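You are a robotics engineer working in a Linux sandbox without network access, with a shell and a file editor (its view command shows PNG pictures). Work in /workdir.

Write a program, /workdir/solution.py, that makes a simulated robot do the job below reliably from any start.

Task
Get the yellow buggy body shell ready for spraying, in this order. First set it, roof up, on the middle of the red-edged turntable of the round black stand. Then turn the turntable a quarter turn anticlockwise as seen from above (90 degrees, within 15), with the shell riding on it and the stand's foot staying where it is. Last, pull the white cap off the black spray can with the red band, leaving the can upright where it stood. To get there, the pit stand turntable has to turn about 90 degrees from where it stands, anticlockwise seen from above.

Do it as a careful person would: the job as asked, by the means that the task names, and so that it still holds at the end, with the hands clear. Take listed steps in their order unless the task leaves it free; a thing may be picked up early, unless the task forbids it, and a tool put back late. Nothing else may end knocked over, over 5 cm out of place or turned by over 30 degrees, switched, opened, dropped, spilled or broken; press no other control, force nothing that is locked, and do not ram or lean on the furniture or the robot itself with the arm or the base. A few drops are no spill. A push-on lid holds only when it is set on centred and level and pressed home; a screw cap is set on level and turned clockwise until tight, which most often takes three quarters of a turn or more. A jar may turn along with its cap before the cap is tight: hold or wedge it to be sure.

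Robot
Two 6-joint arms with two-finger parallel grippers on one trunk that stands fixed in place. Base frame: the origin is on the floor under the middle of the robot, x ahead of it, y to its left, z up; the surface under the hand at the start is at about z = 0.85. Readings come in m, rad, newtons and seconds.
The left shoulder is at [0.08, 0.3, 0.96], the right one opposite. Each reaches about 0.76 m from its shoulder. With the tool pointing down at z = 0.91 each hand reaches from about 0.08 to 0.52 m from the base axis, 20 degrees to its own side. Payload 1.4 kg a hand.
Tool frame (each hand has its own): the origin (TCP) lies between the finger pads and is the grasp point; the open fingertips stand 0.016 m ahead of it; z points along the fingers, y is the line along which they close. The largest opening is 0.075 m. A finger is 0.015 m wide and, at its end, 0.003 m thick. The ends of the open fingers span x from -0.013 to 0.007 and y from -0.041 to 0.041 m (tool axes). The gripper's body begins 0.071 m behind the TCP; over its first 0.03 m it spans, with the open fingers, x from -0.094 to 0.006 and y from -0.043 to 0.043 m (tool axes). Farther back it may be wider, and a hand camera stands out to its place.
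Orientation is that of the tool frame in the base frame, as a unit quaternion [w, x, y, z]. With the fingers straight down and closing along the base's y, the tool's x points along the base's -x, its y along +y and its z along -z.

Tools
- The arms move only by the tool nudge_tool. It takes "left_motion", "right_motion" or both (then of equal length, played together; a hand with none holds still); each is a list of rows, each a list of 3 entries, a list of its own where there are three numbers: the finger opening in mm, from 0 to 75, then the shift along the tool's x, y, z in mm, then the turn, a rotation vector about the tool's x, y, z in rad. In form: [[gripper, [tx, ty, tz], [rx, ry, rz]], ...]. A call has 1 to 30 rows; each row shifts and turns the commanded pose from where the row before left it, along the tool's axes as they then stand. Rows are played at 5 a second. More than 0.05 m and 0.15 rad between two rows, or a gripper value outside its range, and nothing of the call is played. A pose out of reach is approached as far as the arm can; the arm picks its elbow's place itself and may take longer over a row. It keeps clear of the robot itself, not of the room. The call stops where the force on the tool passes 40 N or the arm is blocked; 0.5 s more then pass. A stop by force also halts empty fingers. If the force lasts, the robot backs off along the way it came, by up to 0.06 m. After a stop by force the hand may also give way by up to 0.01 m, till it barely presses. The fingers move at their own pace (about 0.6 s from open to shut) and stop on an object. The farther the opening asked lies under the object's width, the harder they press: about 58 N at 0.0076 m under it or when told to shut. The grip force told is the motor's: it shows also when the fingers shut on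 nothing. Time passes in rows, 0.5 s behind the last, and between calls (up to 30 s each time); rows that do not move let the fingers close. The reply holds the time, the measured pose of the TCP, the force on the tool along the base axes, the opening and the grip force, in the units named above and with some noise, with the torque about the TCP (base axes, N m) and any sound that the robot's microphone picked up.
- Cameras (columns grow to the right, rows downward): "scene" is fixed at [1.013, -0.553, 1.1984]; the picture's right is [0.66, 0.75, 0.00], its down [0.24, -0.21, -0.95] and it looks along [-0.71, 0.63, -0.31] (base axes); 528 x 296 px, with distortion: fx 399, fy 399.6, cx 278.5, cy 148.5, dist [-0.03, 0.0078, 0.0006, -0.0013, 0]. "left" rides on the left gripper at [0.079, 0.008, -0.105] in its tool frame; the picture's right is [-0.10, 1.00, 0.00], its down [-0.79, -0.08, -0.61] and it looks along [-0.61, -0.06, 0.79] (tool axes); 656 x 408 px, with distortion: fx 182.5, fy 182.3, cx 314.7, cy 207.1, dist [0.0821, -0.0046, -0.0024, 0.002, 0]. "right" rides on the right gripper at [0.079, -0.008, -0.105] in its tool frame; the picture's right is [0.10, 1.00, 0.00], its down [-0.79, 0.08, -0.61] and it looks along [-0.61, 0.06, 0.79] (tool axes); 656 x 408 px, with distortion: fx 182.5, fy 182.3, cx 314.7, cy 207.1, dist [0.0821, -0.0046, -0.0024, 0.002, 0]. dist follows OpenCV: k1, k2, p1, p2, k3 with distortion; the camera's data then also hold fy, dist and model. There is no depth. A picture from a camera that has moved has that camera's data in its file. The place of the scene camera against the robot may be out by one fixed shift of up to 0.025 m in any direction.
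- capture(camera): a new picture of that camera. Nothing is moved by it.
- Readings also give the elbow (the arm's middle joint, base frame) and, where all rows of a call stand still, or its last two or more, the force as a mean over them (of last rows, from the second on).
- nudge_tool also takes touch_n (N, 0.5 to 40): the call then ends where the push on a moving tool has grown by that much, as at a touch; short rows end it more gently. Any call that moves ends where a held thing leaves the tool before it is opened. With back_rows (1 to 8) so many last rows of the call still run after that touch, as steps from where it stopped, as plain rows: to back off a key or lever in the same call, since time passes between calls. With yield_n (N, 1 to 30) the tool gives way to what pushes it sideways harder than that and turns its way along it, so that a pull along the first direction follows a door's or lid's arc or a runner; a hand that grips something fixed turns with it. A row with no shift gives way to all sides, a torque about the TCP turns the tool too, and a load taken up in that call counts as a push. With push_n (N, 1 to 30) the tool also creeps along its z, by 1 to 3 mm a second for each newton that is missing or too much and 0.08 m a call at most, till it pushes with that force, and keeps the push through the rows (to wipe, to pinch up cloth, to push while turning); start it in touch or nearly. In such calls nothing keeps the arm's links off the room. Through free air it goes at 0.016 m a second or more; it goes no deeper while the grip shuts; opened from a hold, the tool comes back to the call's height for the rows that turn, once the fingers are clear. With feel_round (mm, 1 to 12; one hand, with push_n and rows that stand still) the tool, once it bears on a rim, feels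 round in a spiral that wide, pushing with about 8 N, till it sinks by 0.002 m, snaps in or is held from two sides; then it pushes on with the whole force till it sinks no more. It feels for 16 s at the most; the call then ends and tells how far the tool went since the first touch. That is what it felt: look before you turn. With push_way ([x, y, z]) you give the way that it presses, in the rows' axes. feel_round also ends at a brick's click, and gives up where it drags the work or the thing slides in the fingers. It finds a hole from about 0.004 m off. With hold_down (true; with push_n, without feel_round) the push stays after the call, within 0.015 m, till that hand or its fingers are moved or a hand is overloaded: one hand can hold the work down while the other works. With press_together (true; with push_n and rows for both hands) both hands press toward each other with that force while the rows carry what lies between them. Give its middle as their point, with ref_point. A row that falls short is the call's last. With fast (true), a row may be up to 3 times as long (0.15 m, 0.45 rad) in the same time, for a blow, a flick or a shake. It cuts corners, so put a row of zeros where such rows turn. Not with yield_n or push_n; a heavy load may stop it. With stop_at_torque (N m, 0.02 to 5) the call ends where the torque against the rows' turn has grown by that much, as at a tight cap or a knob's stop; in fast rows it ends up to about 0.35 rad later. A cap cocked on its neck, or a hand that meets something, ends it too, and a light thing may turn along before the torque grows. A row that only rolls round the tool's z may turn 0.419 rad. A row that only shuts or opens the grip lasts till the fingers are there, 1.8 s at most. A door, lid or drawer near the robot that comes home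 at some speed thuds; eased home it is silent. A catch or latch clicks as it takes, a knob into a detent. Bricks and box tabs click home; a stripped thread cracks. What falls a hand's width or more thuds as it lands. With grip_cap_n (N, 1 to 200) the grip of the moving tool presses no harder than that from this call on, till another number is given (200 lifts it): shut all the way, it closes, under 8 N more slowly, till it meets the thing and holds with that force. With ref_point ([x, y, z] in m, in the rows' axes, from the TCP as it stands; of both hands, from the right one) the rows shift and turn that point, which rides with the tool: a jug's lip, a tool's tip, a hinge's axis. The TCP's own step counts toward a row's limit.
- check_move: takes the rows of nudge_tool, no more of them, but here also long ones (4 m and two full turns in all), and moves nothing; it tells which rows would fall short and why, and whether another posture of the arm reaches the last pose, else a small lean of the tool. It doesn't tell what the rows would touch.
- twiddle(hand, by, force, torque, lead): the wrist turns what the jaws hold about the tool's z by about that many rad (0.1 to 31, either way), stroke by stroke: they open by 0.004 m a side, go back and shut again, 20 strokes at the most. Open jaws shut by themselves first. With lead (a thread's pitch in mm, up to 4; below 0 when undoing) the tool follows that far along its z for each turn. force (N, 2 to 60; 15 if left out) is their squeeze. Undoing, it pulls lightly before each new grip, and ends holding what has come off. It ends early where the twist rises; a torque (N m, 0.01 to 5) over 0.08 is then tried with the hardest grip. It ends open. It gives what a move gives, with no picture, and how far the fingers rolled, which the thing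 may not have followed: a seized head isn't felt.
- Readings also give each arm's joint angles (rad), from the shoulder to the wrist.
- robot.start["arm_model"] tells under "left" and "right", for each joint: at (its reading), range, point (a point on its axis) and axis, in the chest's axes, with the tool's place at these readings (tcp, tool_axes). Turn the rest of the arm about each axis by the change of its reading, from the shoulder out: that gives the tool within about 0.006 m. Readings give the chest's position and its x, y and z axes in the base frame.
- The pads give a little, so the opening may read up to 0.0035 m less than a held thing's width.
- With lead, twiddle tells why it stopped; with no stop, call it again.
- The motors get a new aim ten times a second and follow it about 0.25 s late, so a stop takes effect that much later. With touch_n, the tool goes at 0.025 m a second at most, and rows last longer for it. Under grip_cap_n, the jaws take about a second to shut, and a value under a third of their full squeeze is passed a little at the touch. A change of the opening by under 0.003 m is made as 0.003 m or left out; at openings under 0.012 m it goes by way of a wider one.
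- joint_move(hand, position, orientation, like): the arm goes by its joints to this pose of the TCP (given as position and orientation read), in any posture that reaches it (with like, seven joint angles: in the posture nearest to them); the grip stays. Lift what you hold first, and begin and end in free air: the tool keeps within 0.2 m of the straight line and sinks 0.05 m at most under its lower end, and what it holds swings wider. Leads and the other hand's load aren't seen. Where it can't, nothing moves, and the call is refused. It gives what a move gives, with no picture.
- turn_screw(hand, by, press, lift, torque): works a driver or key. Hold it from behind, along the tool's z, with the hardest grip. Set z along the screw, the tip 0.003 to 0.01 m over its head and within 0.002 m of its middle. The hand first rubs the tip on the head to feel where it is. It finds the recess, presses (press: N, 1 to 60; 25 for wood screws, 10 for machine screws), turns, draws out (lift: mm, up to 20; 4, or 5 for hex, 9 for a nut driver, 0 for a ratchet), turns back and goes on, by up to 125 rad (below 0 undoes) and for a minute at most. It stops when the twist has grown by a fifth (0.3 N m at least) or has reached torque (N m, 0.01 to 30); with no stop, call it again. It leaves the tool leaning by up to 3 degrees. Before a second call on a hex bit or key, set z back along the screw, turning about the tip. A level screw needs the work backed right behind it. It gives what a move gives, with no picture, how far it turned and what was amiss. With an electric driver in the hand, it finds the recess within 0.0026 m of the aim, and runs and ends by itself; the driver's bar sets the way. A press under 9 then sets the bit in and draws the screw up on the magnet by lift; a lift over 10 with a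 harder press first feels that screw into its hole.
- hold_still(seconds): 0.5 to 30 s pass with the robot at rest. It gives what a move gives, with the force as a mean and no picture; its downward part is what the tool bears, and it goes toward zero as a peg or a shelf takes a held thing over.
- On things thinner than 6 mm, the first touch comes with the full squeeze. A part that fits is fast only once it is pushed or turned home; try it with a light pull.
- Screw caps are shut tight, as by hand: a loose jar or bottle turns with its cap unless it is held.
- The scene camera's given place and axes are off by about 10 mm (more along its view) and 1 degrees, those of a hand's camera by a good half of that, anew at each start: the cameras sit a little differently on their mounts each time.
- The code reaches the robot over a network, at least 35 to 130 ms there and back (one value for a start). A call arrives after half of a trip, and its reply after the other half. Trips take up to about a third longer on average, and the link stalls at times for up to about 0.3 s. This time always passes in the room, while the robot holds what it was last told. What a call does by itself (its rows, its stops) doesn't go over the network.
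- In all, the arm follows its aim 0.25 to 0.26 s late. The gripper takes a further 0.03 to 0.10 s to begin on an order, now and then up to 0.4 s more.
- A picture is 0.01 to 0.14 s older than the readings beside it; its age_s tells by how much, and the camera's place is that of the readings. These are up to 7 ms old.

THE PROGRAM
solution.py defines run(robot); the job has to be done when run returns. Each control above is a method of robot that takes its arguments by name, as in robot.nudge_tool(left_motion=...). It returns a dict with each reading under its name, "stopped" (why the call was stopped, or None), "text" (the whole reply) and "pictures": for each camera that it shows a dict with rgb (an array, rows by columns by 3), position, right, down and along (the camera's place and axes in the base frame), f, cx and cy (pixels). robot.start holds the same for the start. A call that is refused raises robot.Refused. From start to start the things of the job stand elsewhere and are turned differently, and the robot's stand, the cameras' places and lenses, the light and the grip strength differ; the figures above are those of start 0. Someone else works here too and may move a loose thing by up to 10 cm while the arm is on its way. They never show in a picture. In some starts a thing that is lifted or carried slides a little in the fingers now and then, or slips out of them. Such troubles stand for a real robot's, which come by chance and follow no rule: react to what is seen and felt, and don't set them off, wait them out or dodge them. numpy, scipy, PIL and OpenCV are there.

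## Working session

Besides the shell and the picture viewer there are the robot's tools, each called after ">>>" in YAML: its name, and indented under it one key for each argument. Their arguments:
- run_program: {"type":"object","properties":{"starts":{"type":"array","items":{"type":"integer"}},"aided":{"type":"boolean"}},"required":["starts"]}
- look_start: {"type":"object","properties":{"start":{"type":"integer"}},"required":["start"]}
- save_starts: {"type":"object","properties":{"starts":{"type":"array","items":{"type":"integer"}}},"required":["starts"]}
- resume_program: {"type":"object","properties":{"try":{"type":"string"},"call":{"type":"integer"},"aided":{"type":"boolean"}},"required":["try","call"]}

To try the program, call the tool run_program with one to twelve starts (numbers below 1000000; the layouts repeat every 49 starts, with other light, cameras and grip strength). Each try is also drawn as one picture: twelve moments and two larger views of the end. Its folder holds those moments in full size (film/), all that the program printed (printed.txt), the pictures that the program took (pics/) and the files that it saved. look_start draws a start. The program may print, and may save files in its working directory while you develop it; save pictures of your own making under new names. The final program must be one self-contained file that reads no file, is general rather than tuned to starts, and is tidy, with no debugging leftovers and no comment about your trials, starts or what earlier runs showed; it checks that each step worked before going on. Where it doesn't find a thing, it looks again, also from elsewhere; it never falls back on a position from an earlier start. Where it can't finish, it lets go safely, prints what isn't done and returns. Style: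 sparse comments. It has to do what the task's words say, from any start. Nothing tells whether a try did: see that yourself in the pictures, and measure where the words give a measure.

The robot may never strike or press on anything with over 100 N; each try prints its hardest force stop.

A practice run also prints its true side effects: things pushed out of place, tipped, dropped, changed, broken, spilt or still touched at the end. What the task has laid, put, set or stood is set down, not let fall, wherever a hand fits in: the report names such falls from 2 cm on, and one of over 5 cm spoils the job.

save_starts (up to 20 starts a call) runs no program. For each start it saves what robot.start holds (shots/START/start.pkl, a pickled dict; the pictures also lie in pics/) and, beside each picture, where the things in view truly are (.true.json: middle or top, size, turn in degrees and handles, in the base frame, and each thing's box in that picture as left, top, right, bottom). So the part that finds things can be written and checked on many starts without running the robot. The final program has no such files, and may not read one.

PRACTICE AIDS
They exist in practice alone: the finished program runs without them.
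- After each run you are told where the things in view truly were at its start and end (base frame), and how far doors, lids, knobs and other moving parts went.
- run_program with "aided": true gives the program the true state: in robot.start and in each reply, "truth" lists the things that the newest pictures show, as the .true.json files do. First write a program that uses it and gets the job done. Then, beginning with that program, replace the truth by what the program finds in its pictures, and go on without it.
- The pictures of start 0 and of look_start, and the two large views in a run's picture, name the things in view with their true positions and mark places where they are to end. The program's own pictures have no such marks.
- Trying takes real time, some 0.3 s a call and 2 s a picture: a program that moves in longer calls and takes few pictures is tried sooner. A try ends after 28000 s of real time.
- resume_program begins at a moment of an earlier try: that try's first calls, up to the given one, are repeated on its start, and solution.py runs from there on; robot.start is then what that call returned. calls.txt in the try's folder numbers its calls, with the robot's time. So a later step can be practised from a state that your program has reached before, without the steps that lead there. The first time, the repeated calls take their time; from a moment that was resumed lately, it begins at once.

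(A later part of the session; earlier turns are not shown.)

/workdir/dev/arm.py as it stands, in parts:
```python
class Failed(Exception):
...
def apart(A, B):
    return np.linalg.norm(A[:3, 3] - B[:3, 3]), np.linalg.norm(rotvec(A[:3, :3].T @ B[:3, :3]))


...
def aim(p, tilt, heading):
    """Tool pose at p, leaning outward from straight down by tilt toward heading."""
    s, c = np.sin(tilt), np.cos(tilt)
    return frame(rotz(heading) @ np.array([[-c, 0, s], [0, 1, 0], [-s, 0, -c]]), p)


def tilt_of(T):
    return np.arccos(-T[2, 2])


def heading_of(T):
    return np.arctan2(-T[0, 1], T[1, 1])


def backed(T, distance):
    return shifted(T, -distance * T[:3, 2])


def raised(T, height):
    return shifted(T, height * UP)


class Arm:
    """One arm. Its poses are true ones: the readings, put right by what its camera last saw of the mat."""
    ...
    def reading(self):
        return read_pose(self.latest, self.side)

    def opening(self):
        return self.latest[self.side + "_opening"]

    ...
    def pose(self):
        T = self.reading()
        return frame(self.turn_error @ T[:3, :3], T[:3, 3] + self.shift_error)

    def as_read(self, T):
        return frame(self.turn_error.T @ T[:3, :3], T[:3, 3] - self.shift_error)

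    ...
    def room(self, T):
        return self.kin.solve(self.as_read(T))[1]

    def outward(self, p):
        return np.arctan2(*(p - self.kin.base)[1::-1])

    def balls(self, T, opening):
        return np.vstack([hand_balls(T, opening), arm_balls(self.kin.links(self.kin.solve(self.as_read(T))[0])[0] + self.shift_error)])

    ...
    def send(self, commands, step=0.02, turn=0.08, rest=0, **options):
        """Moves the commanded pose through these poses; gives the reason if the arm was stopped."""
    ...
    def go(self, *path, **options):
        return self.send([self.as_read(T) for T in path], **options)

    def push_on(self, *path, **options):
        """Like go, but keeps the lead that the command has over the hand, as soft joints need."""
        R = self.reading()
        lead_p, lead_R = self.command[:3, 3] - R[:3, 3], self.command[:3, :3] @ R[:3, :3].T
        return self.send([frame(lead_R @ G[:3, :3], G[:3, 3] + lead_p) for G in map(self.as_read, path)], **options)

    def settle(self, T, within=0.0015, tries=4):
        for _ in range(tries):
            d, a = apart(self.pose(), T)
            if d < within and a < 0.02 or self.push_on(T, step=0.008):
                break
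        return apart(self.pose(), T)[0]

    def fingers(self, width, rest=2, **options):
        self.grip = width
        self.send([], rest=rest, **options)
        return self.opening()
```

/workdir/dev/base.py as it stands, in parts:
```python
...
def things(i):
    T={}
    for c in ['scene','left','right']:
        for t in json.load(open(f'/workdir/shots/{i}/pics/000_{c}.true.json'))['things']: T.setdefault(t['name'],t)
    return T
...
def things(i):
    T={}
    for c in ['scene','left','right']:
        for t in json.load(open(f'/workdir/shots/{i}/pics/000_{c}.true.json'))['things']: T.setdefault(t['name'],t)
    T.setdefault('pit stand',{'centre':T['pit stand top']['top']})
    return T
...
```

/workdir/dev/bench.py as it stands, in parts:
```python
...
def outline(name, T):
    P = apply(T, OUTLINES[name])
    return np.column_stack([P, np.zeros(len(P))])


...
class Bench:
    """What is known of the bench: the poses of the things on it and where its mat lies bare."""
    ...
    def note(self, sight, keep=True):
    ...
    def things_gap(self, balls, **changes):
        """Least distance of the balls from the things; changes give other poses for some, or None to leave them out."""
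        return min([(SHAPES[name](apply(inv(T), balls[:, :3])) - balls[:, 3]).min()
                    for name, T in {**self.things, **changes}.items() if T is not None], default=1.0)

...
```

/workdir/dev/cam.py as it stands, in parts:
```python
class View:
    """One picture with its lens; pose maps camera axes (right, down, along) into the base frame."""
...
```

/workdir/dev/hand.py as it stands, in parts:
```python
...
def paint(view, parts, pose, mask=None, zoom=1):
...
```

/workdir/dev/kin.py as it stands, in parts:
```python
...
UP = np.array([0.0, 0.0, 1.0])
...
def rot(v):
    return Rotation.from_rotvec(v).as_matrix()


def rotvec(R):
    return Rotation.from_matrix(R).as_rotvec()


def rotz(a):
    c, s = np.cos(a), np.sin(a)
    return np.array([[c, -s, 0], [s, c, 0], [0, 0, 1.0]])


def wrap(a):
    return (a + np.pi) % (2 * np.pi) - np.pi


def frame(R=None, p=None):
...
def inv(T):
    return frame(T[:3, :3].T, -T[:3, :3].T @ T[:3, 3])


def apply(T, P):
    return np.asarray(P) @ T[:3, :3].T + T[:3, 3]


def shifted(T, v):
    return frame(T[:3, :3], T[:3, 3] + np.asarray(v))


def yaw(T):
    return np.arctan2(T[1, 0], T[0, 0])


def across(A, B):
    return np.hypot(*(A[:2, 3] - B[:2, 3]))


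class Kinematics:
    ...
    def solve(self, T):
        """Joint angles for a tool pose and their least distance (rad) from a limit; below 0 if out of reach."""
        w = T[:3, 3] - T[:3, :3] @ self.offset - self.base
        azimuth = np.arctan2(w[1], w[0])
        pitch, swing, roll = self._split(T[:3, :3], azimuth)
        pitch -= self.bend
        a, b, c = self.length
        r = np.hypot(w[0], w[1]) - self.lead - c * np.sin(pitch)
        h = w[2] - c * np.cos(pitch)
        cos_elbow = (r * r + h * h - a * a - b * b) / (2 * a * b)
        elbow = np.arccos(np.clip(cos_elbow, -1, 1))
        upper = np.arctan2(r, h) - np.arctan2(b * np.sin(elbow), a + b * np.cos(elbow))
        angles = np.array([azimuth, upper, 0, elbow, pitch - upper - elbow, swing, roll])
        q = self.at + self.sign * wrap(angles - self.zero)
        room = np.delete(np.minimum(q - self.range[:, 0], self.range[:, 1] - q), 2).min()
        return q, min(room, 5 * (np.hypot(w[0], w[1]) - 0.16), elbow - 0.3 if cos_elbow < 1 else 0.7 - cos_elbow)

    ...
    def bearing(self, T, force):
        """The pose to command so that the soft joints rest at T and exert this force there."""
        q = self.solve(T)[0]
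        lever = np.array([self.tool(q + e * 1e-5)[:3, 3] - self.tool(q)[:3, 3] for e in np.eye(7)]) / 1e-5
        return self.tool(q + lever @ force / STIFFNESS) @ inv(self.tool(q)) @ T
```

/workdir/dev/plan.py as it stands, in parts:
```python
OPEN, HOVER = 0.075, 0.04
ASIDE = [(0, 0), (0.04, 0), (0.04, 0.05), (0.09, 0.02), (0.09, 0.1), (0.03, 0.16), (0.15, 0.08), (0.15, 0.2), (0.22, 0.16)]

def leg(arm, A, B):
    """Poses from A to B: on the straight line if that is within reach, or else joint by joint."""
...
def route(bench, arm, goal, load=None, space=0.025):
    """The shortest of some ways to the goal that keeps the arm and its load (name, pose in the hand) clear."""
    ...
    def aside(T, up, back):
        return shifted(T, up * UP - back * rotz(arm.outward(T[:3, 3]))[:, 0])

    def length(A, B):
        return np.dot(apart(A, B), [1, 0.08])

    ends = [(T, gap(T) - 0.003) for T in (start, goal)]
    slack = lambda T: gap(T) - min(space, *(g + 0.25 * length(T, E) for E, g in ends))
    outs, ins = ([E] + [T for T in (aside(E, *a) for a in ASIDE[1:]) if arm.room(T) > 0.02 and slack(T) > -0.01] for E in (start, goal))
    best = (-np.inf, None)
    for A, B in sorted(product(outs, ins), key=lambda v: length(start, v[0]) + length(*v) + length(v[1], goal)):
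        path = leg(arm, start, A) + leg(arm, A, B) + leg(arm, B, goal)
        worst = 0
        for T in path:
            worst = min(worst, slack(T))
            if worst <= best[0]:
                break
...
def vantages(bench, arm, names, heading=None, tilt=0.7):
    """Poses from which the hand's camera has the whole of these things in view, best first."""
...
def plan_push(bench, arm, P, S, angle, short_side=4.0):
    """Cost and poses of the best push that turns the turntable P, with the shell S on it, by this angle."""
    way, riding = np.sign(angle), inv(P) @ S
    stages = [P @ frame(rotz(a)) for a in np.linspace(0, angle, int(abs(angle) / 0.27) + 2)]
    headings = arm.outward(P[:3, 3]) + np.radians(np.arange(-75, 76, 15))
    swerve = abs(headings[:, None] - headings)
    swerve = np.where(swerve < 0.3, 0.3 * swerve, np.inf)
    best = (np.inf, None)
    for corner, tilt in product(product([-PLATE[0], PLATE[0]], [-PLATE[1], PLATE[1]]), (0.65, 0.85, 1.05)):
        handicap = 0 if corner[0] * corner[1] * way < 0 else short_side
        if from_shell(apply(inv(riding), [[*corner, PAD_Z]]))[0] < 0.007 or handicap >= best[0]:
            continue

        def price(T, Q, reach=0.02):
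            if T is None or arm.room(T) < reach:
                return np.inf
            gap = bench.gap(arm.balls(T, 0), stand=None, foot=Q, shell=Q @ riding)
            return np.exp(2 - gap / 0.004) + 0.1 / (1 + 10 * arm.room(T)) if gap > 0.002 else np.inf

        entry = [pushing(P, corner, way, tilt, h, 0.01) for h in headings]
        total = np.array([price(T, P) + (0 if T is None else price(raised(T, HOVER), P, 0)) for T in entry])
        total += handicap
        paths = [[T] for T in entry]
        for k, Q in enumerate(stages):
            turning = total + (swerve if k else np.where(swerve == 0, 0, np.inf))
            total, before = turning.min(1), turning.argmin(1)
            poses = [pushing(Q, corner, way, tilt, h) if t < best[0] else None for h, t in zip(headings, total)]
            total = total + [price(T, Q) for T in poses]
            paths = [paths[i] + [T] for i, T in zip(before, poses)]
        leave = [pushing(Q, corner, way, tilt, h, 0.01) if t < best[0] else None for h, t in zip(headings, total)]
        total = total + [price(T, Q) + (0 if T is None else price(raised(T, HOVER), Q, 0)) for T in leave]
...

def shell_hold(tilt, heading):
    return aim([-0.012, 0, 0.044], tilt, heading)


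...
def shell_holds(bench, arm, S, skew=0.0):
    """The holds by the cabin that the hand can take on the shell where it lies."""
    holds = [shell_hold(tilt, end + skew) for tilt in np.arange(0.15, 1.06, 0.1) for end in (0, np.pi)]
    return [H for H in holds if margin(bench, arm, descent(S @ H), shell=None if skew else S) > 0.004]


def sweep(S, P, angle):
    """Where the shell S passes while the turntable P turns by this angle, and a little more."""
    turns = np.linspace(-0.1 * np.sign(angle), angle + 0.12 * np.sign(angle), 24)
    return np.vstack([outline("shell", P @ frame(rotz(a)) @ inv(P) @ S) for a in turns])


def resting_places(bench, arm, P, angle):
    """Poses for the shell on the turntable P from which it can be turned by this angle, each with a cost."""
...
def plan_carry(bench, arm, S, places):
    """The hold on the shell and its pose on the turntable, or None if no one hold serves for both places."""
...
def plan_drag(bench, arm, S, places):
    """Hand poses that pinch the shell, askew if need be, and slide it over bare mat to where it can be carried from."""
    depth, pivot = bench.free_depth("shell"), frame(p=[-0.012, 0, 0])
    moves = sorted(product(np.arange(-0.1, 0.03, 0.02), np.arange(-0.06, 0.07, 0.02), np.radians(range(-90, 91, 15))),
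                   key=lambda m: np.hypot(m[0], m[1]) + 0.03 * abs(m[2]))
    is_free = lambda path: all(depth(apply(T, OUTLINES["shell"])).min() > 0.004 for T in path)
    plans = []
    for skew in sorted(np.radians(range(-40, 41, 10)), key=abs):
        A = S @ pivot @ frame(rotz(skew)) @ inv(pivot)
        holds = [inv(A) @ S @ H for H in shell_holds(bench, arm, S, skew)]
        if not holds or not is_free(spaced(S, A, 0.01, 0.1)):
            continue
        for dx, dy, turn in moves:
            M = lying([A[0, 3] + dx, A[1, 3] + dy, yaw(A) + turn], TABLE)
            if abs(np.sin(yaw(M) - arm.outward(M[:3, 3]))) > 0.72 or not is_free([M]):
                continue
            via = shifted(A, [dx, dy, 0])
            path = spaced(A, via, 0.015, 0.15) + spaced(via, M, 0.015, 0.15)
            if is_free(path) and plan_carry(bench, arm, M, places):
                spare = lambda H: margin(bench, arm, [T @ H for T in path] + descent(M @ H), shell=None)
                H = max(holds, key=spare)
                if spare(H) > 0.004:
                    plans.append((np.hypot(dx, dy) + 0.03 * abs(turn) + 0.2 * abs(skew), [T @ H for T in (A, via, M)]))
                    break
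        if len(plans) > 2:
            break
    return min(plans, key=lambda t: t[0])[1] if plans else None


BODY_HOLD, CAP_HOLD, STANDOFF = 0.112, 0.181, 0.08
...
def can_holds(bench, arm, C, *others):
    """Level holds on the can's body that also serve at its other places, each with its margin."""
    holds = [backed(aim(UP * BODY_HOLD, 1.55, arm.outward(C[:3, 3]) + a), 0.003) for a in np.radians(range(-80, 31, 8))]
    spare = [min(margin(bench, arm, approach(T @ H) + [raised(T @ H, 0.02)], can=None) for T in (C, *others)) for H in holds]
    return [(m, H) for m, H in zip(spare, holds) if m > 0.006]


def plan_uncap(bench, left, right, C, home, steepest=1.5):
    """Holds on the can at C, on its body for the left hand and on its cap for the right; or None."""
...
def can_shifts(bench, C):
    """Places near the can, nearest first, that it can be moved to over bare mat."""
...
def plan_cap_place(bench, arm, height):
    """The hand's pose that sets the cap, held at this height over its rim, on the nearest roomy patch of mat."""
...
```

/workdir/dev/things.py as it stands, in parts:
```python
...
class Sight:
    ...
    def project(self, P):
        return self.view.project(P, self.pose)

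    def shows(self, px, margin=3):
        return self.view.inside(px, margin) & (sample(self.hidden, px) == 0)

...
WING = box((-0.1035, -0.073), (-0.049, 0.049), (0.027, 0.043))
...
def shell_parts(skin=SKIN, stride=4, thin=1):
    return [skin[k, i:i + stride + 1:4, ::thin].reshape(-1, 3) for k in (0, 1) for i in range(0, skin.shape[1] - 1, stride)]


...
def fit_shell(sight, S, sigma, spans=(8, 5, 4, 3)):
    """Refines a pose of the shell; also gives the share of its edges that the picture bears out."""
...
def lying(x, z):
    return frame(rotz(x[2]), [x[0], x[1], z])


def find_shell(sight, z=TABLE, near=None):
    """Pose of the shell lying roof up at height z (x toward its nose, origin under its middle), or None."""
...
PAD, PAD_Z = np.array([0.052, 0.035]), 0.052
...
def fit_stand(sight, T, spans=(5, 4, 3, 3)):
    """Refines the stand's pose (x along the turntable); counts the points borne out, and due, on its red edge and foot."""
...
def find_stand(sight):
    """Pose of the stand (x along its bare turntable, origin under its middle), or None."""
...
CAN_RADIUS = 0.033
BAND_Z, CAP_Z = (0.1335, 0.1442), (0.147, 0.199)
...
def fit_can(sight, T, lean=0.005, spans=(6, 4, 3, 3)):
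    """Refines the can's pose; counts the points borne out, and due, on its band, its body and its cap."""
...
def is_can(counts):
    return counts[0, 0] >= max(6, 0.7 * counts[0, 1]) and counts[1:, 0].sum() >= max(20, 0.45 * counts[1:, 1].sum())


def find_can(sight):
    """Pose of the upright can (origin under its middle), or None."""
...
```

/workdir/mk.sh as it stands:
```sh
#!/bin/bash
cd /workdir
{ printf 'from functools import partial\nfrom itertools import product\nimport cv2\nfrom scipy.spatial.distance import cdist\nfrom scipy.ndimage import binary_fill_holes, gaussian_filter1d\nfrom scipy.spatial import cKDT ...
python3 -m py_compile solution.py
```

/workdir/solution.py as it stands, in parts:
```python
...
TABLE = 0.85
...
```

```bash
cd /workdir; python3 - <<'EOF'
s=open('dev/plan.py').read()
s=s.replace("return aim([-0.012, 0, 0.044], tilt, heading)","return aim([GRIP_PLACE, 0, 0.044 + 0.04 * max(tilt - 0.95, 0)], tilt, heading)")
s=s.replace("def shell_hold(","GRIP_PLACE = -0.012\n\n\ndef shell_hold(").replace("frame(p=[-0.012, 0, 0])","frame(p=[GRIP_PLACE, 0, 0])")
s=s.replace("np.arange(0.15, 1.06, 0.1)","np.arange(0.2, 1.11, 0.1)")
s=s.replace("        total += handicap\n","        total += handicap + 40 * max(tilt - 0.85, 0) ** 2\n").replace("(0.65, 0.85, 1.05)):","(0.75, 0.9, 1.05)):")
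s=s.replace("""[E] + [T for T in (aside(E, *a) for a in ASIDE[1:]) if arm.room(T) > 0.02 and slack(T) > -0.01] for E in (start, goal))""",
"""[E] + [T for T in (backed(E, 0.08), *(aside(E, *a) for a in ASIDE)) if arm.room(T) > 0.02 and slack(T) > -0.01]
                 for E in (start, goal))""").replace("ASIDE = [(0, 0), ","ASIDE = [")
open('dev/plan.py','w').write(s)
s=open('dev/kin.py').read()
s=s.replace("elbow - 0.3 if cos_elbow < 1 else 0.7 - cos_elbow","elbow - 0.25 if cos_elbow < 1 else 0.75 - cos_elbow")
open('dev/kin.py','w').write(s)
EOF
cat > dev/job.py <<'EOF'
QUARTER = np.pi / 2
SHELL_GRIP, CAN_GRIP, CAP_GRIP, CAN_WEIGHT = 14, 40, 25, 3.0
LOOKOUTS = [(0.3, 0.25), (0.42, 0.0), (0.42, 0.55), (0.3, -0.3), (0.47, 0.85)]


class Job:
    def __init__(self, robot):
        latest = dict(robot.start)
        self.robot, self.bench = robot, Bench()
        self.left, self.right = Arm(robot, "left", latest), Arm(robot, "right", latest)
        self.left.other, self.right.other = self.right, self.left
        self.things = self.bench.things
        self.loads = {}
        self.start_yaw = self.can_home = self.places = None
        self.cap_off = False

    # Moving and looking

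    def check(self, stopped):
        if stopped:
            raise Failed(f"a move was stopped: {stopped}")

    def travel(self, arm, goal):
        load = self.loads.get(arm.side)
        path = route(self.bench, arm, goal, load and load[:2])
        self.check(arm.go(*path, step=0.03, turn=0.12))

    def lookout(self, arm, reach, inward):
        """A pose above everything on the bench, from which the hand's camera looks over it."""
        heading = inward * -np.sign(arm.kin.base[1])
        return aim(arm.kin.base * [1, 1, 0] + reach * rotz(heading)[:, 0] + UP * (TABLE + 0.26), 0.65, heading)

    def park(self, arm):
        self.travel(arm, self.lookout(arm, 0.27, -0.2))

    def look(self, arm, calibrate=False):
        sight = arm.look(calibrate)
        self.bench.note(sight, keep=arm is self.right)
        say('look', arm.side, 'lev', sight.levelled, 'err', np.degrees(rotvec(arm.turn_error)).round(1), (arm.shift_error * 1000).round(1))
        return sight

    def on_stand(self):
        return "shell" in self.things and self.things["shell"][2, 3] > TABLE + PAD_Z / 2

    def spot(self, sight, name):
        """Finds a thing in a picture and notes its pose."""
        if name == "shell":
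            T = self.spot_shell(sight)
        else:
            T = find_can(sight) if name == "can" else find_stand(sight)
        dbg_spot(self, name, T)
        if T is not None:
            self.things[name], self.bench.eyes[name] = lying([*T[:2, 3], yaw(T)], T[2, 3] if name == "shell" else TABLE), sight.pose[:3, 3]
        return T is not None

    def spot_shell(self, sight):
        levels = [TABLE + PAD_Z, TABLE][::1 if self.on_stand() else -1]
        for z in levels:
            S = find_shell(sight, z)
            if S is not None and (z == TABLE or "stand" in self.things and across(S, self.things["stand"]) < 0.07):
                return lying([*S[:2, 3], yaw(S)], z)
        return None

    def search(self, name):
        """Looks over the bench from one high place after another until the thing is seen."""
        for place, arm in product(LOOKOUTS, [self.right, self.left][::-1 if name == "can" else 1]):
            self.travel(arm, self.lookout(arm, *place))
            found = self.spot(self.look(arm, calibrate=True), name)
            if place != LOOKOUTS[0]:
                self.park(arm)
            if found:
                return
        raise Failed(f"the {name} was not found")

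    def locate(self, arm, name, heading=None, tilt=0.7):
        """Measures a thing from near by; gives the picture that did it."""
        tried = []
        for _ in range(8):
            if name not in self.things or len(tried) == 3:
                self.search(name)
                tried = []
            before = self.things[name]
            names = ("shell", "stand") if name == "shell" and self.on_stand() else (name,)
            views = [V for V in vantages(self.bench, arm, names, heading, tilt) if all(apart(V, U)[0] > 0.07 for U in tried)]
            if not views:
                break
            self.travel(arm, views[0])
            sight = self.look(arm, calibrate=True)
            if not self.spot(sight, name) or not sight.levelled:
                tried.append(views[0])
            elif across(before, self.things[name]) < 0.04 and sight.shows(sight.project(outline(name, self.things[name])[:, :3])).mean() > 0.9:
                return sight
        raise Failed(f"the {name} could not be measured")

    def survey(self):
        for arm in (self.left, self.right):
            T = arm.pose()
            high = self.lookout(arm, 0.25, arm.outward(T[:3, 3]) * -np.sign(arm.kin.base[1]))
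            self.check(arm.go(raised(T, 0.03), *leg(arm, raised(T, 0.03), high), step=0.03, turn=0.12))
        self.search("can")
        self.park(self.left)
        self.travel(self.right, self.lookout(self.right, *LOOKOUTS[0]))
        sight = self.look(self.right, calibrate=True)
        for name in ("stand", "shell"):
            self.spot(sight, name)
        for name in ("stand", "shell"):
            if name not in self.things:
                self.search(name)
        self.locate(self.right, "can", tilt=0.9)

    # The shell

    def measure_load(self, arm):
        """Measures the shell and, if it lies on the turntable, the stand in what the shell leaves bare of it."""
        before = self.things["shell"] if self.on_stand() else None
        sight = self.locate(arm, "shell")
        if not self.on_stand():
            return False
        S, P = self.things["shell"], self.things["stand"]
        if before is not None:
            P = P @ frame(rotz(yaw(S) - yaw(before)))
        sight.hidden = sight.hidden | cv2.dilate(paint(sight.view, shell_parts() + [WING], inv(S) @ sight.pose), np.ones((5, 5)))
        F, counts = fit_stand(sight, P, spans=(8, 6, 4, 3))
        dbg_spot(self, 'stand', F); say('counts', counts.tolist(), 'dyaw', np.degrees(wrap(yaw(F) - yaw(P))).round(1))
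        if counts[1, 0] >= 6 and counts[0, 0] >= 4:
            P = lying([*F[:2, 3], yaw(F)], TABLE)
        self.things["stand"] = P
        return True

    def set_shell(self):
        arm, bench = self.right, self.bench
        for _ in range(6):
            if not self.on_stand():
                self.measure_stand()
            if self.measure_load(arm):
                say('OFFSET', round(1000 * across(self.things["shell"], self.things["stand"]), 1))
                if across(self.things["shell"], self.things["stand"]) < 0.007:
                    return
            carry, drag = self.plan_shell()
            if carry:
                self.carry_shell(*carry)
            elif drag:
                self.drag_shell(drag)
            else:
                self.clear_can()
        raise Failed("the shell could not be set on the middle of the turntable")

    def measure_stand(self):
        before = self.things["stand"]
        self.locate(self.right, "stand")
        P = self.things["stand"]
        self.start_yaw = yaw(P)
        if across(before, P) > 0.005:
            self.places = None

    def plan_shell(self):
        """A plan to carry the shell to the turntable, or else one to slide it to where it can be carried from."""
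        bench, S, P = self.bench, self.things["shell"], self.things["stand"]
        for pusher in (self.right, self.left):
            places = resting_places(bench, pusher, P, QUARTER)
            carry = plan_carry(bench, self.right, S, places)
            drag = None if carry or not places or self.on_stand() else plan_drag(bench, self.right, S, places)
            if carry or drag:
                break
        say('plan', pusher.side, len(places), carry and (np.degrees([tilt_of(carry[0]), yaw(carry[1])]).round()), drag and 'drag')
        return carry, drag

    def pinch_shell(self, G):
        """Comes down on the cabin and shuts the hand; gives the hand's pose in the shell's frame."""
        arm, S = self.right, self.things["shell"]
        H = inv(S) @ G
        self.travel(arm, raised(G, HOVER))
        sight = self.look(arm)
        F, share = fit_shell(sight, S, [0.01, 0.01, 0.0015, 0.008, 0.008, 0.1], spans=(14, 9, 6, 4, 3))
        dbg_spot(self, 'shell', F); say('pregrasp share', round(share, 2), 'shift', (1000 * (F - S)[:3, 3]).round(1))
        if share < 0.4 or across(F, S) > 0.015:
            raise Failed("the shell is no longer where it was seen")
        S = self.things["shell"] = lying([*F[:2, 3], yaw(F)], S[2, 3])
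        arm.settle(raised(S @ H, HOVER * 0.8), within=0.002, tries=2)
        self.check(arm.push_on(raised(S @ H, 0.006), step=0.008))
        arm.settle(S @ H)
        width = arm.fingers(0, rest=6, grip_cap_n=SHELL_GRIP)
        st(arm, 'pinched')
        if not 0.03 < width < 0.06:
            raise Failed("the fingers missed the cabin")
        H = inv(S) @ arm.pose()
        return aim(H[:3, 3] * [1, 0, 1], tilt_of(H), np.pi * round(heading_of(H) / np.pi))

    def release_shell(self):
        arm = self.right
        self.things["shell"] = arm.pose() @ self.loads.pop("right")[1]
        arm.fingers(75)
        self.check(arm.push_on(raised(arm.pose(), HOVER), step=0.01))

    def drag_shell(self, path):
        arm = self.right
        H = self.pinch_shell(path[0])
        self.loads["right"] = ("shell", inv(H), None)
        offset = arm.pose()[:3, 3] - path[0][:3, 3]
        self.check(arm.push_on(*(shifted(T, offset + 0.003 * UP) for T in path[1:]), step=0.008, turn=0.05))
        arm.settle(shifted(path[-1], offset), within=0.003, tries=2)
        self.release_shell()

    def carry_shell(self, H, D):
        arm = self.right
        H = self.pinch_shell(self.things["shell"] @ H)
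        G = arm.pose()
        self.loads["right"] = ("shell", inv(H), G)
        top = raised(G, TABLE + PAD_Z + 0.025 + H[2, 3] - G[2, 3])
        inward = -rotz(arm.outward(G[:3, 3]))[:, 0]
        top = next((T for T in (shifted(top, d * inward) for d in (0, 0.015, 0.03, 0.05)) if arm.room(T) > 0.02), top)
        self.check(arm.push_on(raised(G, 0.02), top, step=0.012))
        dbg_held(self, 'lifted', H)
        self.travel(arm, raised(D @ H, 0.025))
        dbg_held(self, 'hover', H)
        if arm.opening() < 0.025:
            raise Failed("the shell slipped out")
        arm.settle(raised(D @ H, 0.015))
        self.check(arm.push_on(raised(D @ H, 0.004), step=0.004))
        arm.settle(raised(D @ H, -0.002), tries=2)
        st(arm, 'down')
        self.release_shell()

    # The turntable

    def turn_plate(self):
        for _ in range(5):
            rest = QUARTER - wrap(yaw(self.things["stand"]) - self.start_yaw)
            say('REST', np.degrees(rest).round(1))
            if abs(rest) < np.radians(6):
                return
            plan = lambda arm: plan_push(self.bench, arm, self.things["stand"], self.things["shell"], rest)[1]
            arm, path = self.right, plan(self.right)
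            if path is None and plan(self.left):
                self.park(self.right)
                self.measure_load(self.left)
                arm, path = self.left, plan(self.left)
            if path is None:
                break
            self.push_plate(arm, path)
            if not self.measure_load(self.right):
                raise Failed("the shell came off the turntable")
        if abs(rest) > np.radians(12):
            raise Failed(f"the turntable is {np.degrees(rest):.0f} degrees short of its quarter turn")

    def push_plate(self, arm, path):
        say('push', arm.side, np.degrees([tilt_of(path[0])] + [heading_of(T) for T in path]).round())
        self.travel(arm, raised(path[0], HOVER + 0.01) if arm.room(raised(path[0], HOVER + 0.01)) > 0 else raised(path[0], HOVER))
        self.look(arm)
        arm.fingers(0, grip_cap_n=200)
        arm.settle(raised(path[0], 0.03), within=0.002, tries=2)
        self.check(arm.push_on(raised(path[0], 0.004), step=0.008))
        arm.settle(path[0], tries=2)
        for T in path[1:-1]:
            self.check(arm.push_on(T, step=0.004, turn=0.06))
            arm.settle(T, tries=1)
            dbg_push(self, arm, T)
        arm.settle(path[-2], tries=2)
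        S, P = self.things["shell"], self.things["stand"]
        turn = frame(rotz(wrap(np.arctan2(*(path[-2] - P)[1::-1, 3]) - np.arctan2(*(path[1] - P)[1::-1, 3]))))
        self.things["shell"], self.things["stand"] = P @ turn @ inv(P) @ S, P @ turn
        self.check(arm.push_on(path[-1], step=0.005))
        arm.settle(path[-1], within=0.003, tries=1)
        self.check(arm.push_on(raised(path[-1], HOVER), step=0.01))
        self.travel(arm, raised(backed(path[-1], 0.07), 0.05))
        arm.fingers(75)
        if arm is self.left:
            self.park(arm)

    # The can

    def track_can(self, arm, height):
        """Refines the can's place, as it is at this height, from where the hand stands."""
        sight, C = self.look(arm), self.things["can"]
        F, counts = fit_can(sight, C, 0.01 if sight.levelled else 0.04, spans=(14, 9, 6, 4, 3))
        M = frame(p=apply(F, UP * height) * [1, 1, 0] + UP * TABLE)
        dbg_spot(self, 'can', M); say('track', counts.tolist(), (1000 * (M - C)[:2, 3]).round(1), 'lean', np.degrees(F[:2, 2]).round(1))
        if not is_can(counts) or across(M, C) > 0.02:
            raise Failed("the can is no longer where it was seen")
        self.things["can"] = M
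        return M

    def face_can(self, arm, H):
        """Brings the open hand up to the can, to where it sees it between its fingers; gives the hold's pose."""
        self.travel(arm, backed(self.things["can"] @ H, STANDOFF))
        C = self.track_can(arm, H[2, 3])
        arm.settle(backed(C @ H, 0.055), within=0.002, tries=3)
        return self.track_can(arm, H[2, 3]) @ H

    def take(self, arm, G, force):
        arm.settle(backed(G, 0.05), within=0.002, tries=2)
        for distance in (0.03, 0.012, 0):
            self.check(arm.push_on(backed(G, distance), step=0.006))
        arm.settle(G, tries=2)
        width = arm.fingers(0, rest=4, grip_cap_n=force)
        st(arm, 'took')
        if not 0.058 < width < 0.071:
            raise Failed("the fingers missed the can")

    def take_can(self, G):
        self.take(self.left, G, CAN_GRIP)
        self.loads["left"] = ("can", inv(self.left.pose()) @ self.things["can"], None)

    def move_can(self, M):
        """Lifts the held can a little and stands it at M."""
        arm, G = self.left, self.left.pose()
        goal = shifted(G, (M - self.things["can"])[:3, 3])
        self.check(arm.send([arm.kin.bearing(arm.as_read(raised(G, 0.012)), UP * CAN_WEIGHT)], step=0.006))
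        arm.settle(raised(G, 0.012), within=0.003, tries=3)
        st(arm, 'can up'); dbg_can(self)
        self.check(arm.push_on(raised(goal, 0.012), step=0.006))
        arm.settle(raised(goal, 0.008), within=0.002, tries=2)
        st(arm, 'can over'); dbg_can(self)
        self.things["can"] = M
        self.check(arm.go(goal, step=0.004))
        arm.settle(raised(goal, -0.001), tries=2)
        st(arm, 'can down'); dbg_can(self)

    def release_can(self):
        arm = self.left
        self.loads.pop("left")
        arm.fingers(75)
        G = arm.pose()
        for distance in (0.02, 0.045, STANDOFF):
            self.check(arm.push_on(backed(G, distance), step=0.008))
        dbg_can(self)

    def locate_can_left(self):
        """Measures the can with the left hand, and makes that hand's places agree with the right one's there."""
        C = self.things["can"]
        self.locate(self.left, "can", self.left.outward(C[:3, 3]) - 0.9, 0.9)
        if across(C, self.things["can"]) < 0.035:
            self.left.shift_error[:2] += (C - self.things["can"])[:2, 3]
            self.things["can"] = C
        else:
            self.places = None
            self.can_home = None
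            raise Failed("the can is no longer where it was seen")

    def shift_can(self, M):
        C = self.things["can"]
        self.park(self.right)
        self.locate_can_left()
        holds = can_holds(self.bench, self.left, C, M)
        if not holds:
            raise Failed("the left hand cannot take the can")
        H = min(holds, key=lambda t: abs(wrap(heading_of(t[1]) - self.left.outward(C[:3, 3]) + 0.6)) - 20 * t[0])[1]
        self.take_can(self.face_can(self.left, H))
        if self.can_home is None:
            self.can_home = self.things["can"]
        self.move_can(shifted(self.things["can"], (M - C)[:3, 3]))
        self.release_can()
        self.park(self.left)
        self.locate(self.right, "can", tilt=0.9)

    def clear_can(self):
        """Stands the can aside, out of the way of the turning shell and of the hand that turns it."""
        bench, arm, P = self.bench, self.right, self.things["stand"]
        C = self.things.pop("can")
        places = resting_places(bench, arm, P, QUARTER)
        carry = plan_carry(bench, arm, self.things["shell"], places)
        D = carry[1] if carry else min(places, key=lambda t: t[0] + abs(np.sin(yaw(t[1]) - 0.8)), default=(0, None))[1]
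        path = [] if D is None else plan_push(bench, arm, P, D, QUARTER)[1]
        self.things["can"] = C
        if path:
            needed = np.vstack([sweep(D, P, QUARTER)] + [arm.balls(T, 0) for T in path])
            for M in can_shifts(bench, C):
                if bench.things_gap(needed, can=M, shell=None, stand=None) > 0.02 and can_holds(bench, self.left, C, M):
                    return self.shift_can(M)
        raise Failed("the hand finds no way to set the shell on the turntable")

    def pull_cap(self):
        bench, left, right = self.bench, self.left, self.right
        self.locate(right, "can", right.outward(self.things["can"][:3, 3]) + 0.3, 0.9)
        home = self.things["can"] if self.can_home is None else self.can_home
        holds = plan_uncap(bench, left, right, self.things["can"], home)
        if holds is None:
            M = next((M for M in can_shifts(bench, self.things["can"]) if plan_uncap(bench, left, right, M, home, 1.3)), None)
            if M is None:
                raise Failed("the hands cannot both reach the can")
            say('SHIFT', (M - self.things["can"])[:2, 3])
            self.shift_can(M)
            holds = plan_uncap(bench, left, right, self.things["can"], self.can_home)
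            if holds is None:
                raise Failed("the hands cannot both reach the can")
        self.locate_can_left()
        say('holds', np.degrees([heading_of(holds[0]), heading_of(holds[1]), tilt_of(holds[1])]).round())
        H = self.face_can(right, holds[1])
        G = self.face_can(left, holds[0])
        self.take_can(G)
        self.take(right, H, CAP_GRIP)
        H = right.pose()
        self.pop_cap()
        height = H[2, 3] - TABLE - CAP_Z[0]
        self.loads["right"] = ("cap", inv(H) @ frame(p=H[:3, 3] - UP * height), None)
        self.check(right.go(raised(H, 0.05), backed(raised(H, 0.05), STANDOFF), step=0.012))
        st(right, 'cap up')
        self.put_cap(tilt_of(H), height)
        if self.can_home is not None:
            self.move_can(self.can_home)
        self.release_can()

    def pop_cap(self):
        """The left hand bears the can down while the right one pulls the cap and rocks it."""
        left, right = self.left, self.right
        L, R, rest = left.reading(), right.reading(), left.command
        axis = rotz(heading_of(R))[:, 0]
        for force in (5, 10, 13):
            self.check(left.send([left.kin.bearing(L, -UP * force)], step=0.01, rest=2))
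        st(left, 'press')
        for force, rock in ((5, 0), (5, 0.08), (5, -0.08), (7, 0.14), (7, -0.14), (9, 0.2), (9, -0.2)):
            B = right.kin.bearing(R, UP * force)
            stopped = right.send([frame(rot(axis * rock) @ B[:3, :3], B[:3, 3])], step=0.01, turn=0.04, rest=2)
            st(right, f'pull {force} {rock} {"pop" in right.latest["text"]}')
            self.cap_off = right.reading()[2, 3] - R[2, 3] > 0.015 + left.reading()[2, 3] - L[2, 3] and right.opening() > 0.05
            if stopped or self.cap_off:
                break
        if not self.cap_off:
            right.send([R], step=0.01)
        left.send([rest], step=0.01)
        dbg_can(self)
        if not self.cap_off:
            raise Failed("the cap did not come off")

    def put_cap(self, tilt, height):
        """Sets the cap down rim first; where the hand has to lean less than it did, the cap swings level in a light grip."""
        arm = self.right
        T = plan_cap_place(self.bench, arm, height)
        ahead = rotz(heading_of(T))[:, 0]
        rim = T[:3, 3] + CAN_RADIUS * ahead - UP * height
        arc = [frame(T[:3, :3], rim + rot(a * np.cross(UP, ahead)) @ (T[:3, 3] - rim)) for a in np.linspace(tilt - tilt_of(T), 0, 4)]
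        self.travel(arm, raised(arc[0], 0.035))
        self.look(arm); dbg_can(self)
        arm.settle(raised(arc[0], 0.015), within=0.003, tries=2)
        self.check(arm.push_on(raised(arc[0], 0.002), step=0.005))
        arm.fingers(0, grip_cap_n=4); dbg_can(self)
        arm.push_on(*arc[1:], step=0.003)
        arm.settle(raised(T, -0.002), tries=2)
        st(arm, 'cap down'); dbg_can(self)
        self.loads.pop("right")
        self.things["cap"] = frame(p=T[:3, 3] - UP * height)
        arm.fingers(75)
        self.check(arm.push_on(raised(arm.pose(), 0.06), step=0.01))
        dbg_can(self)

    # The whole

    def let_go(self):
        """Sets down what the hands hold and draws them back."""
        for arm in (self.right, self.left):
            name, _, home = self.loads.get(arm.side, (None,) * 3)
            if home is not None and arm.opening() > 0.02:
                arm.go(*route(self.bench, arm, raised(home, 0.03), self.loads[arm.side][:2]), raised(home, 0.004), step=0.01)
                arm.settle(home, tries=2)
            self.loads.pop(arm.side, None)
            arm.fingers(75)

    def attempt(self, step, tries=4):
        for left in reversed(range(tries)):
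            try:
                return step()
            except Failed as trouble:
                say('TROUBLE', trouble); print('TROUBLE', trouble)
                self.let_go()
                if not left:
                    raise


def run(robot):
    job = Job(robot)
    steps = [("the bench is not surveyed", job.survey), ("the shell is not set on the turntable", job.set_shell),
             ("the turntable is not turned", job.turn_plate), ("the cap is not off the can", job.pull_cap)]
    try:
        while steps:
            say('=====', steps[0][0], job.right.latest['time_s'])
            job.attempt(steps[0][1])
            steps.pop(0)
    except (Failed, robot.Refused) as trouble:
        print(f"Not finished ({trouble}): " + "; ".join(text for text, _ in steps))
    for arm in (job.left, job.right):
        try:
            job.park(arm)
        except (Failed, robot.Refused) as trouble:
            print(f"The {arm.side} hand is not drawn back: {trouble}")
EOF
cat > dev/dbg.py <<'EOF'
import pickle, time
np.set_printoptions(precision=4, suppress=True, linewidth=200)
_LOG = open('log.txt', 'w')
_SIGHTS, _TRUTH = [], {}
def say(*a):
    print(*a, file=_LOG); _LOG.flush()
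def st(A, tag=''):
    say(tag, A.side, 't', A.latest['time_s'], 'p', A.pose()[:3, 3], 'lead', ((A.command[:3, 3] - A.reading()[:3, 3]) * 1000).round(1), 'F', A.force(), 'op', A.opening(), A.latest['stopped'] or '')
def _note_truth(r):
    for a in r.get('truth', []): _TRUTH[a['name']] = a
def _look(self, calibrate=False):
    r = self.robot.capture(camera=self.side); _note_truth(r)
    s = self.sight(View(r['pictures'][self.side]), calibrate)
    import re
    _SIGHTS.append(dict(side=self.side, pose=s.pose, levelled=s.levelled, mount=self.mount, opening=self.opening(), reading=self.reading(), truth=dict(_TRUTH), t=self.latest['time_s']))
    pickle.dump(_SIGHTS, open('sights.pkl', 'wb')); say(f'#{len(_SIGHTS) - 1}', 't', self.latest['time_s'], end_ := '')
    return s
Arm.look = _look
def _tr(name):
    if name == 'shell' and 'buggy body shell' in _TRUTH:
        t = _TRUTH['buggy body shell']; return np.array(t['centre']), t['yaw'] - 90, t['tilt']
    if name == 'stand' and 'pit stand turntable' in _TRUTH:
        t = _TRUTH['pit stand turntable']; return np.array(t['centre']), t['now'], 0
    if name == 'can' and 'red spray paint can' in _TRUTH:
        t = _TRUTH['red spray paint can']; return np.array(t['centre']), 0, t['tilt']
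def dbg_spot(job, name, T):
    t = _tr(name)
    if T is None: say('  spot', name, 'MISS')
    else: say('  spot', name, T[:3, 3].round(4), round(np.degrees(yaw(T)), 1), '' if t is None else f'| err {(1000 * (T[:2, 3] - t[0][:2])).round(1)} {np.degrees(wrap(yaw(T) - np.radians(t[1]))):.1f} tilt {t[2]}')
def _aided(job): return 'truth' in job.robot.start
def dbg_held(job, tag, H):
    arm = job.right; s = job.look(arm); S = arm.pose() @ inv(H)
    F, share = fit_shell(s, S, [0.008, 0.008, 0.008, 0.08, 0.08, 0.08], spans=(16, 10, 6, 4, 3))
    D = inv(S) @ F; t = _tr('shell')
    say('  held', tag, 'op', arm.opening(), 'share', round(share, 2), (1000 * D[:3, 3]).round(1), np.degrees(rotvec(D[:3, :3])).round(1), '' if t is None else f'| true {(1000 * (apply(inv(S), t[0]) - [0, 0, .022])).round(1)} tilt {t[2]} yaw {np.degrees(wrap(np.radians(t[1]) - yaw(S))):.1f}')
def dbg_push(job, arm, T):
    say('  push err', (1000 * (arm.pose() - T)[:3, 3]).round(1), 'F', arm.force())
def dbg_can(job):
    if _aided(job):
        _note_truth(job.robot.capture(camera='scene'))
        say('  truth', [(_TRUTH[n]['centre'], _TRUTH[n]['tilt']) for n in ('red spray paint can', 'lid') if n in _TRUTH])
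EOF
sed -i "s/say(f'#{len(_SIGHTS) - 1}', 't', self.latest\['time_s'\], end_ := '')/_LOG.write(f'#{len(_SIGHTS) - 1} ')/" dev/dbg.py
./mk.sh job && echo ok
```

```text
ok
```

>>> run_program:
  starts: [4]
  aided: true

```text
start 4: the program ran to its end; ended at 185 s after 126 calls; force stops 0; side effects: none; picture: runs/016_start4/film.png
truly, at the start (base frame, m): buggy body shell middle [0.627, -0.279, 0.872], turned -90.0 degrees; pit stand top top [0.57, -0.05, 0.902], turned -90.0 degrees; pit stand turntable middle [0.57, -0.05, 0.897], turned to -0.0 degrees (shut 0.0, open 360.0); red spray paint can middle [0.511, 0.163, 0.939], turned -139.0 degrees; lid middle [0.511, 0.163, 1.023], turned -139.0 degrees; pit stand middle [0.57, -0.05, 0.871], turned -90.0 degrees; kitchen scale tare button middle [0.704, 0.185, 0.869], slid to -0.0 (shut 0.0, open 0.002); ribbed front wheel middle [0.738, -0.352, 0.877], turned -3.0 degrees; steering knuckle middle [0.738, -0.358, 0.877], turned to -0.0 degrees (shut -25.0, open 25.0); front suspension arm middle [0.736, -0.386, 0.875], turned to -0.1 degrees (shut -2.0, open 11.0); tie rod middle [0.752, -0.381, 0.877], slid to -0.0 (shut -0.007, open 0.007); front suspension arm middle [0.738, -0.463, 0.875], turned to -0.1 degrees (shut -2.0, open 11.0); steering knuckle middle [0.74, -0.49, 0.877], turned to -0.0 degrees (shut -25.0, open 25.0); tie rod middle [0.755, -0.468, 0.877], slid to -0.0 (shut -0.007, open 0.007); ribbed front wheel middle [0.74, -0.5, 0.877], turned 0.0 degrees; kitchen scale middle [0.79, 0.24, 0.859], turned -90.0 degrees
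truly, at the end (base frame, m): buggy body shell middle [0.57, -0.047, 0.924], turned 54.0 degrees; pit stand top top [0.57, -0.05, 0.902], turned 6.0 degrees; pit stand turntable middle [0.57, -0.05, 0.897], turned to 95.9 degrees (shut 0.0, open 360.0); red spray paint can middle [0.511, 0.163, 0.939], turned -139.0 degrees; lid middle [0.511, 0.163, 1.023], turned -139.0 degrees
truly, parts that move: pit stand turntable turns from 0 (shut) to 360 (open) degrees: -0 at the start, -0 to 95.9 on the way, 95.9 at the end; kitchen scale tare button slides from 0 (shut) to 2 (open) mm: -0 at the start, -0 to -0 on the way, -0 at the end; steering knuckle turns from -25 (shut) to 25 (open) degrees: -0 at the start, -0 to -0 on the way, -0 at the end; front suspension arm turns from -2 (shut) to 11 (open) degrees: -0.1 at the start, -0.1 to -0.1 on the way, -0.1 at the end; tie rod slides from -7 (shut) to 7 (open) mm: -0 at the start, -0 to -0 on the way, -0 at the end; front suspension arm turns from -2 (shut) to 11 (open) degrees: -0.1 at the start, -0.1 to -0.1 on the way, -0.1 at the end; steering knuckle turns from -25 (shut) to 25 (open) degrees: -0 at the start, -0 to -0 on the way, -0 at the end; servo tester switch slides from 0 (shut) to 8 (open) mm: 0 at the start, 0 to 0 on the way, 0 at the end
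TROUBLE the can is no longer where it was seen
TROUBLE the can is no longer where it was seen
TROUBLE the can is no longer where it was seen
TROUBLE the can is no longer where it was seen
Not finished (the can is no longer where it was seen): the cap is not off the can
```

```bash
cd /workdir; cat runs/016_start4/log.txt | cut -c1-190 | head -90; ls runs/016_start4/pics | tr '\n' ' '
```

```text
===== the bench is not surveyed 0.0
#0 look left lev True err [ 3.4 -2.9 -4.1] [0.  0.  2.2]
  spot can MISS
#1 look right lev True err [-3.4 -0.5  2.5] [0.  0.  1.7]
  spot can [0.512  0.1714 0.8495] 0.0 | err [1.  8.4] 0.0 tilt 0
#2 look right lev True err [-3.3 -0.6  2.6] [0.  0.  1.2]
  spot stand [ 0.5653 -0.0489  0.8501] 5.0 | err [-4.7  1.1] 5.0 tilt 0
  spot shell MISS
#3 look right lev True err [-3.4 -0.6  2.6] [0.  0.  1.3]
  spot shell MISS
#4 look left lev True err [ 3.7 -3.2 -4. ] [0.  0.  2.2]
  spot shell MISS
#5 look right lev True err [-3.9 -1.   2.2] [ 0.  0. -2.]
  spot shell [ 0.6305 -0.2838  0.85  ] 179.2 | err [ 3.5 -4.8] -0.8 tilt 0
#6 look right lev True err [-2.8 -3.4  1. ] [ 0.   0.  -5.2]
  spot can [0.5173 0.1723 0.8505] 0.0 | err [6.3 9.3] 0.0 tilt 0
===== the shell is not set on the turntable 37.9
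#7 look right lev True err [-3.1 -2.   2.2] [ 0.   0.  -2.1]
  spot stand [ 0.5704 -0.0512  0.85  ] 0.9 | err [ 0.4 -1.2] 0.9 tilt 0
#8 look right lev True err [-3.1 -1.7  2.5] [ 0.   0.  -2.8]
  spot shell [ 0.6274 -0.2803  0.85  ] -178.8 | err [ 0.4 -1.3] 1.2 tilt 0
plan right 18 [  46. -134.] None
#9 look right lev True err [-3.8 -0.   2.1] [ 0.   0.  -1.1]
  spot shell [ 0.6294 -0.2798  0.8513] 179.2 | err [ 2.4 -0.8] -0.8 tilt 0
pregrasp share 0.72 shift [1.9 0.6 1.3]
pinched right t 63.6 p [ 0.6421 -0.2795  0.8928] lead [ 0.9  0.7 -2.3] F [-1.   0.1  0.9] op 0.0428 
#10 look right lev True err [-3.8  0.2  2. ] [ 0.   0.  -2.4]
  held lifted op 0.0428 share 0.83 [-12.4   0.4  -3.3] [0.8 0.6 1.7] | true [2.6 0.6 0.8] tilt 1 yaw 2.0
#11 look right lev True err [-2.6 -2.3  1.6] [ 0.   0.  -3.7]
  held hover op 0.0428 share 0.69 [-11.9  -0.9  -1.5] [-1.4  1.6  2.6] | true [-0.8  2.2  2.5] tilt 3 yaw 1.8
down right t 73.9 p [ 0.5799 -0.0415  0.9439] lead [ 0.4  1.  -1. ] F [2.8 0.4 1.3] op 0.0428 
#12 look right lev True err [-3.1 -2.1  1.7] [ 0.   0.  -2.6]
  spot shell [ 0.5732 -0.0491  0.902 ] -132.8 | err [0.2 1.9] -0.8 tilt 0
  spot stand [ 0.5695 -0.0492  0.85  ] -1.1 | err [-0.5  0.8] -1.1 tilt 0
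counts [[6, 16], [14, 14]] dyaw -3.0
OFFSET 3.6
===== the turntable is not turned 78.5
REST 92.0
push right [ 52. -19. -19. -19.  -4.  11.  26.  26.  26.  26.]
#13 look right lev True err [-4.  -0.5  2.5] [ 0.   0.  -0.3]
  push err [-0.4 -0.9 -5.4] F [ 0.4  2.2 -0.7]
  push err [ 0.4  0.7 -0.7] F [ 4.3  5.2 -1.1]
  push err [-0.8 -1.1 -0.2] F [ 4.6  5.9 -0.9]
  push err [-1.  1. -0.] F [ 1.4  1.6 -0.7]
  push err [-1.2 -0.8  0.3] F [3.3 2.1 0. ]
  push err [-0.8 -0.9  0.2] F [2.5 1.3 0.5]
  push err [ 1.3 -0.8  0.7] F [-5.  -1.5  0.4]
#14 look right lev True err [-3.  -2.4  1.5] [ 0.   0.  -2.5]
  spot shell [ 0.5675 -0.0462  0.902 ] -34.9 | err [-2.5  0.8] 1.1 tilt 0
  spot stand [ 0.5695 -0.0489  0.85  ] 99.0 | err [-0.5  1.1] 3.1 tilt 0
counts [[2, 5], [18, 19]] dyaw 2.1
REST -5.9
===== the cap is not off the can 109.7
#15 look right lev True err [-2.  -3.3  1.5] [ 0.   0.  -5.5]
  spot can [0.5093 0.1665 0.8484] -0.0 | err [-1.7  3.5] -0.0 tilt 0
#16 look left lev True err [ 0.7 -5.8 -2.6] [0.  0.  0.1]
  spot can [0.5102 0.1594 0.8491] -0.0 | err [-0.8 -3.6] -0.0 tilt 0
holds [-65.  66.  69.]
#17 look right lev False err [-2.  -3.3  1.5] [ 0.   0.  -5.5]
  spot can [0.5147 0.1795 0.85  ] 0.0 | err [ 3.7 16.5] 0.0 tilt 0
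track [[18, 18], [37, 41], [0, 16]] [ 5.4 13. ] lean [ 0.4 -0.4]
#18 look right lev False err [-2.  -3.3  1.5] [ 0.   0.  -5.5]
  spot can [0.5216 0.1931 0.85  ] 0.0 | err [10.6 30.1] 0.0 tilt 0
track [[17, 17], [29, 37], [0, 16]] [ 6.9 13.7] lean [-0.  -0.1]
#19 look left lev False err [ 0.7 -5.8 -2.6] [-0.8  7.1  0.1]
  spot can [0.5209 0.1913 0.85  ] 0.0 | err [ 9.9 28.3] 0.0 tilt 0
track [[2, 17], [0, 56], [0, 16]] [-0.7 -1.8] lean [-0.2  0. ]
TROUBLE the can is no longer where it was seen
#20 look right lev True err [-1.6 -3.5  1.2] [ 0.   0.  -7.7]
  spot can [0.5112 0.171  0.8455] -0.0 | err [0.2 8. ] -0.0 tilt 0
#21 look left lev True err [ 0.5 -5.8 -2.5] [-0.8  7.1 -0.1]
  spot can [0.5092 0.1617 0.8492] -0.0 | err [-1.8 -1.3] -0.0 tilt 0
holds [-64.  66.  69.]
#22 look right lev False err [-1.6 -3.5  1.2] [ 0.   0.  -7.7]
  spot can [0.5153 0.1796 0.85  ] 0.0 | err [ 4.3 16.6] 0.0 tilt 0
track [[18, 18], [35, 39], [0, 16]] [4.  8.6] lean [ 0.3 -0.6]
#23 look right lev False err [-1.6 -3.5  1.2] [ 0.   0.  -7.7]
  spot can [0.5204 0.1942 0.85  ] 0.0 | err [ 9.4 31.2] 0.0 tilt 0
track [[18, 18], [26, 34], [0, 16]] [ 5.1 14.7] lean [ 0.1 -0. ]
#24 look left lev False err [ 0.5 -5.8 -2.5] [ 1.2 16.3 -0.1]
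  spot can [0.5106 0.1749 0.85  ] 0.0 | err [-0.4 11.9] 0.0 tilt 0
track [[11, 18], [56, 56], [8, 16]] [ -9.7 -19.4] lean [1.  0.8]
TROUBLE the can is no longer where it was seen
#25 look right lev True err [-1.5 -3.6  1.2] [ 0.  0. -8.]
  spot can [0.5112 0.1709 0.845 ] -0.0 | err [0.2 7.9] -0.0 tilt 0
#26 look left lev True err [ 0.4 -5.6 -2.6] [ 1.2 16.3 -0.8]
  spot can [0.5106 0.1746 0.8488] -0.0 | err [-0.4 11.6] -0.0 tilt 0
holds [-64.  66.  69.]
#27 look right lev False err [-1.5 -3.6  1.2] [ 0.  0. -8.]
  spot can [0.5152 0.1797 0.85  ] 0.0 | err [ 4.2 16.7] 0.0 tilt 0
000_left.json 000_left.png 000_right.json 000_right.png 000_scene.json 000_scene.png 005_left.json 005_left.png 007_right.json 007_right.png 011_right.json 011_right.png 014_right.json 014_right.png 016_left.json 016_left.png 019_right.json 019_right.png 023_right.json 023_right.png 025_right.json 025_right.png 028_right.json 028_right.png 031_right.json 031_right.png 043_right.json 043_right.png 045_right.json 045_right.png 056_right.json 056_right.png 059_right.json 059_right.png 086_right.json 086_right.png 089_right.json 089_right.png 091_left.json 091_left.png 094_right.json 094_right.png 098_right.json 098_right.png 101_left.json 101_left.png 105_right.json 105_right.png 108_left.json 108_left.png 110_right.json 110_right.png 114_right.json 114_right.png 117_left.json 117_left.png 121_right.json 121_right.png 123_left.json 123_left.png 126_right.json 126_right.png 129_right.json 129_right.png 131_left.json 131_left.png 136_right.json 136_right.png 138_left.json 138_left.png 140_right.json 140_right.png 143_right.json 143_right.png 146_left.json 146_left.png 
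```

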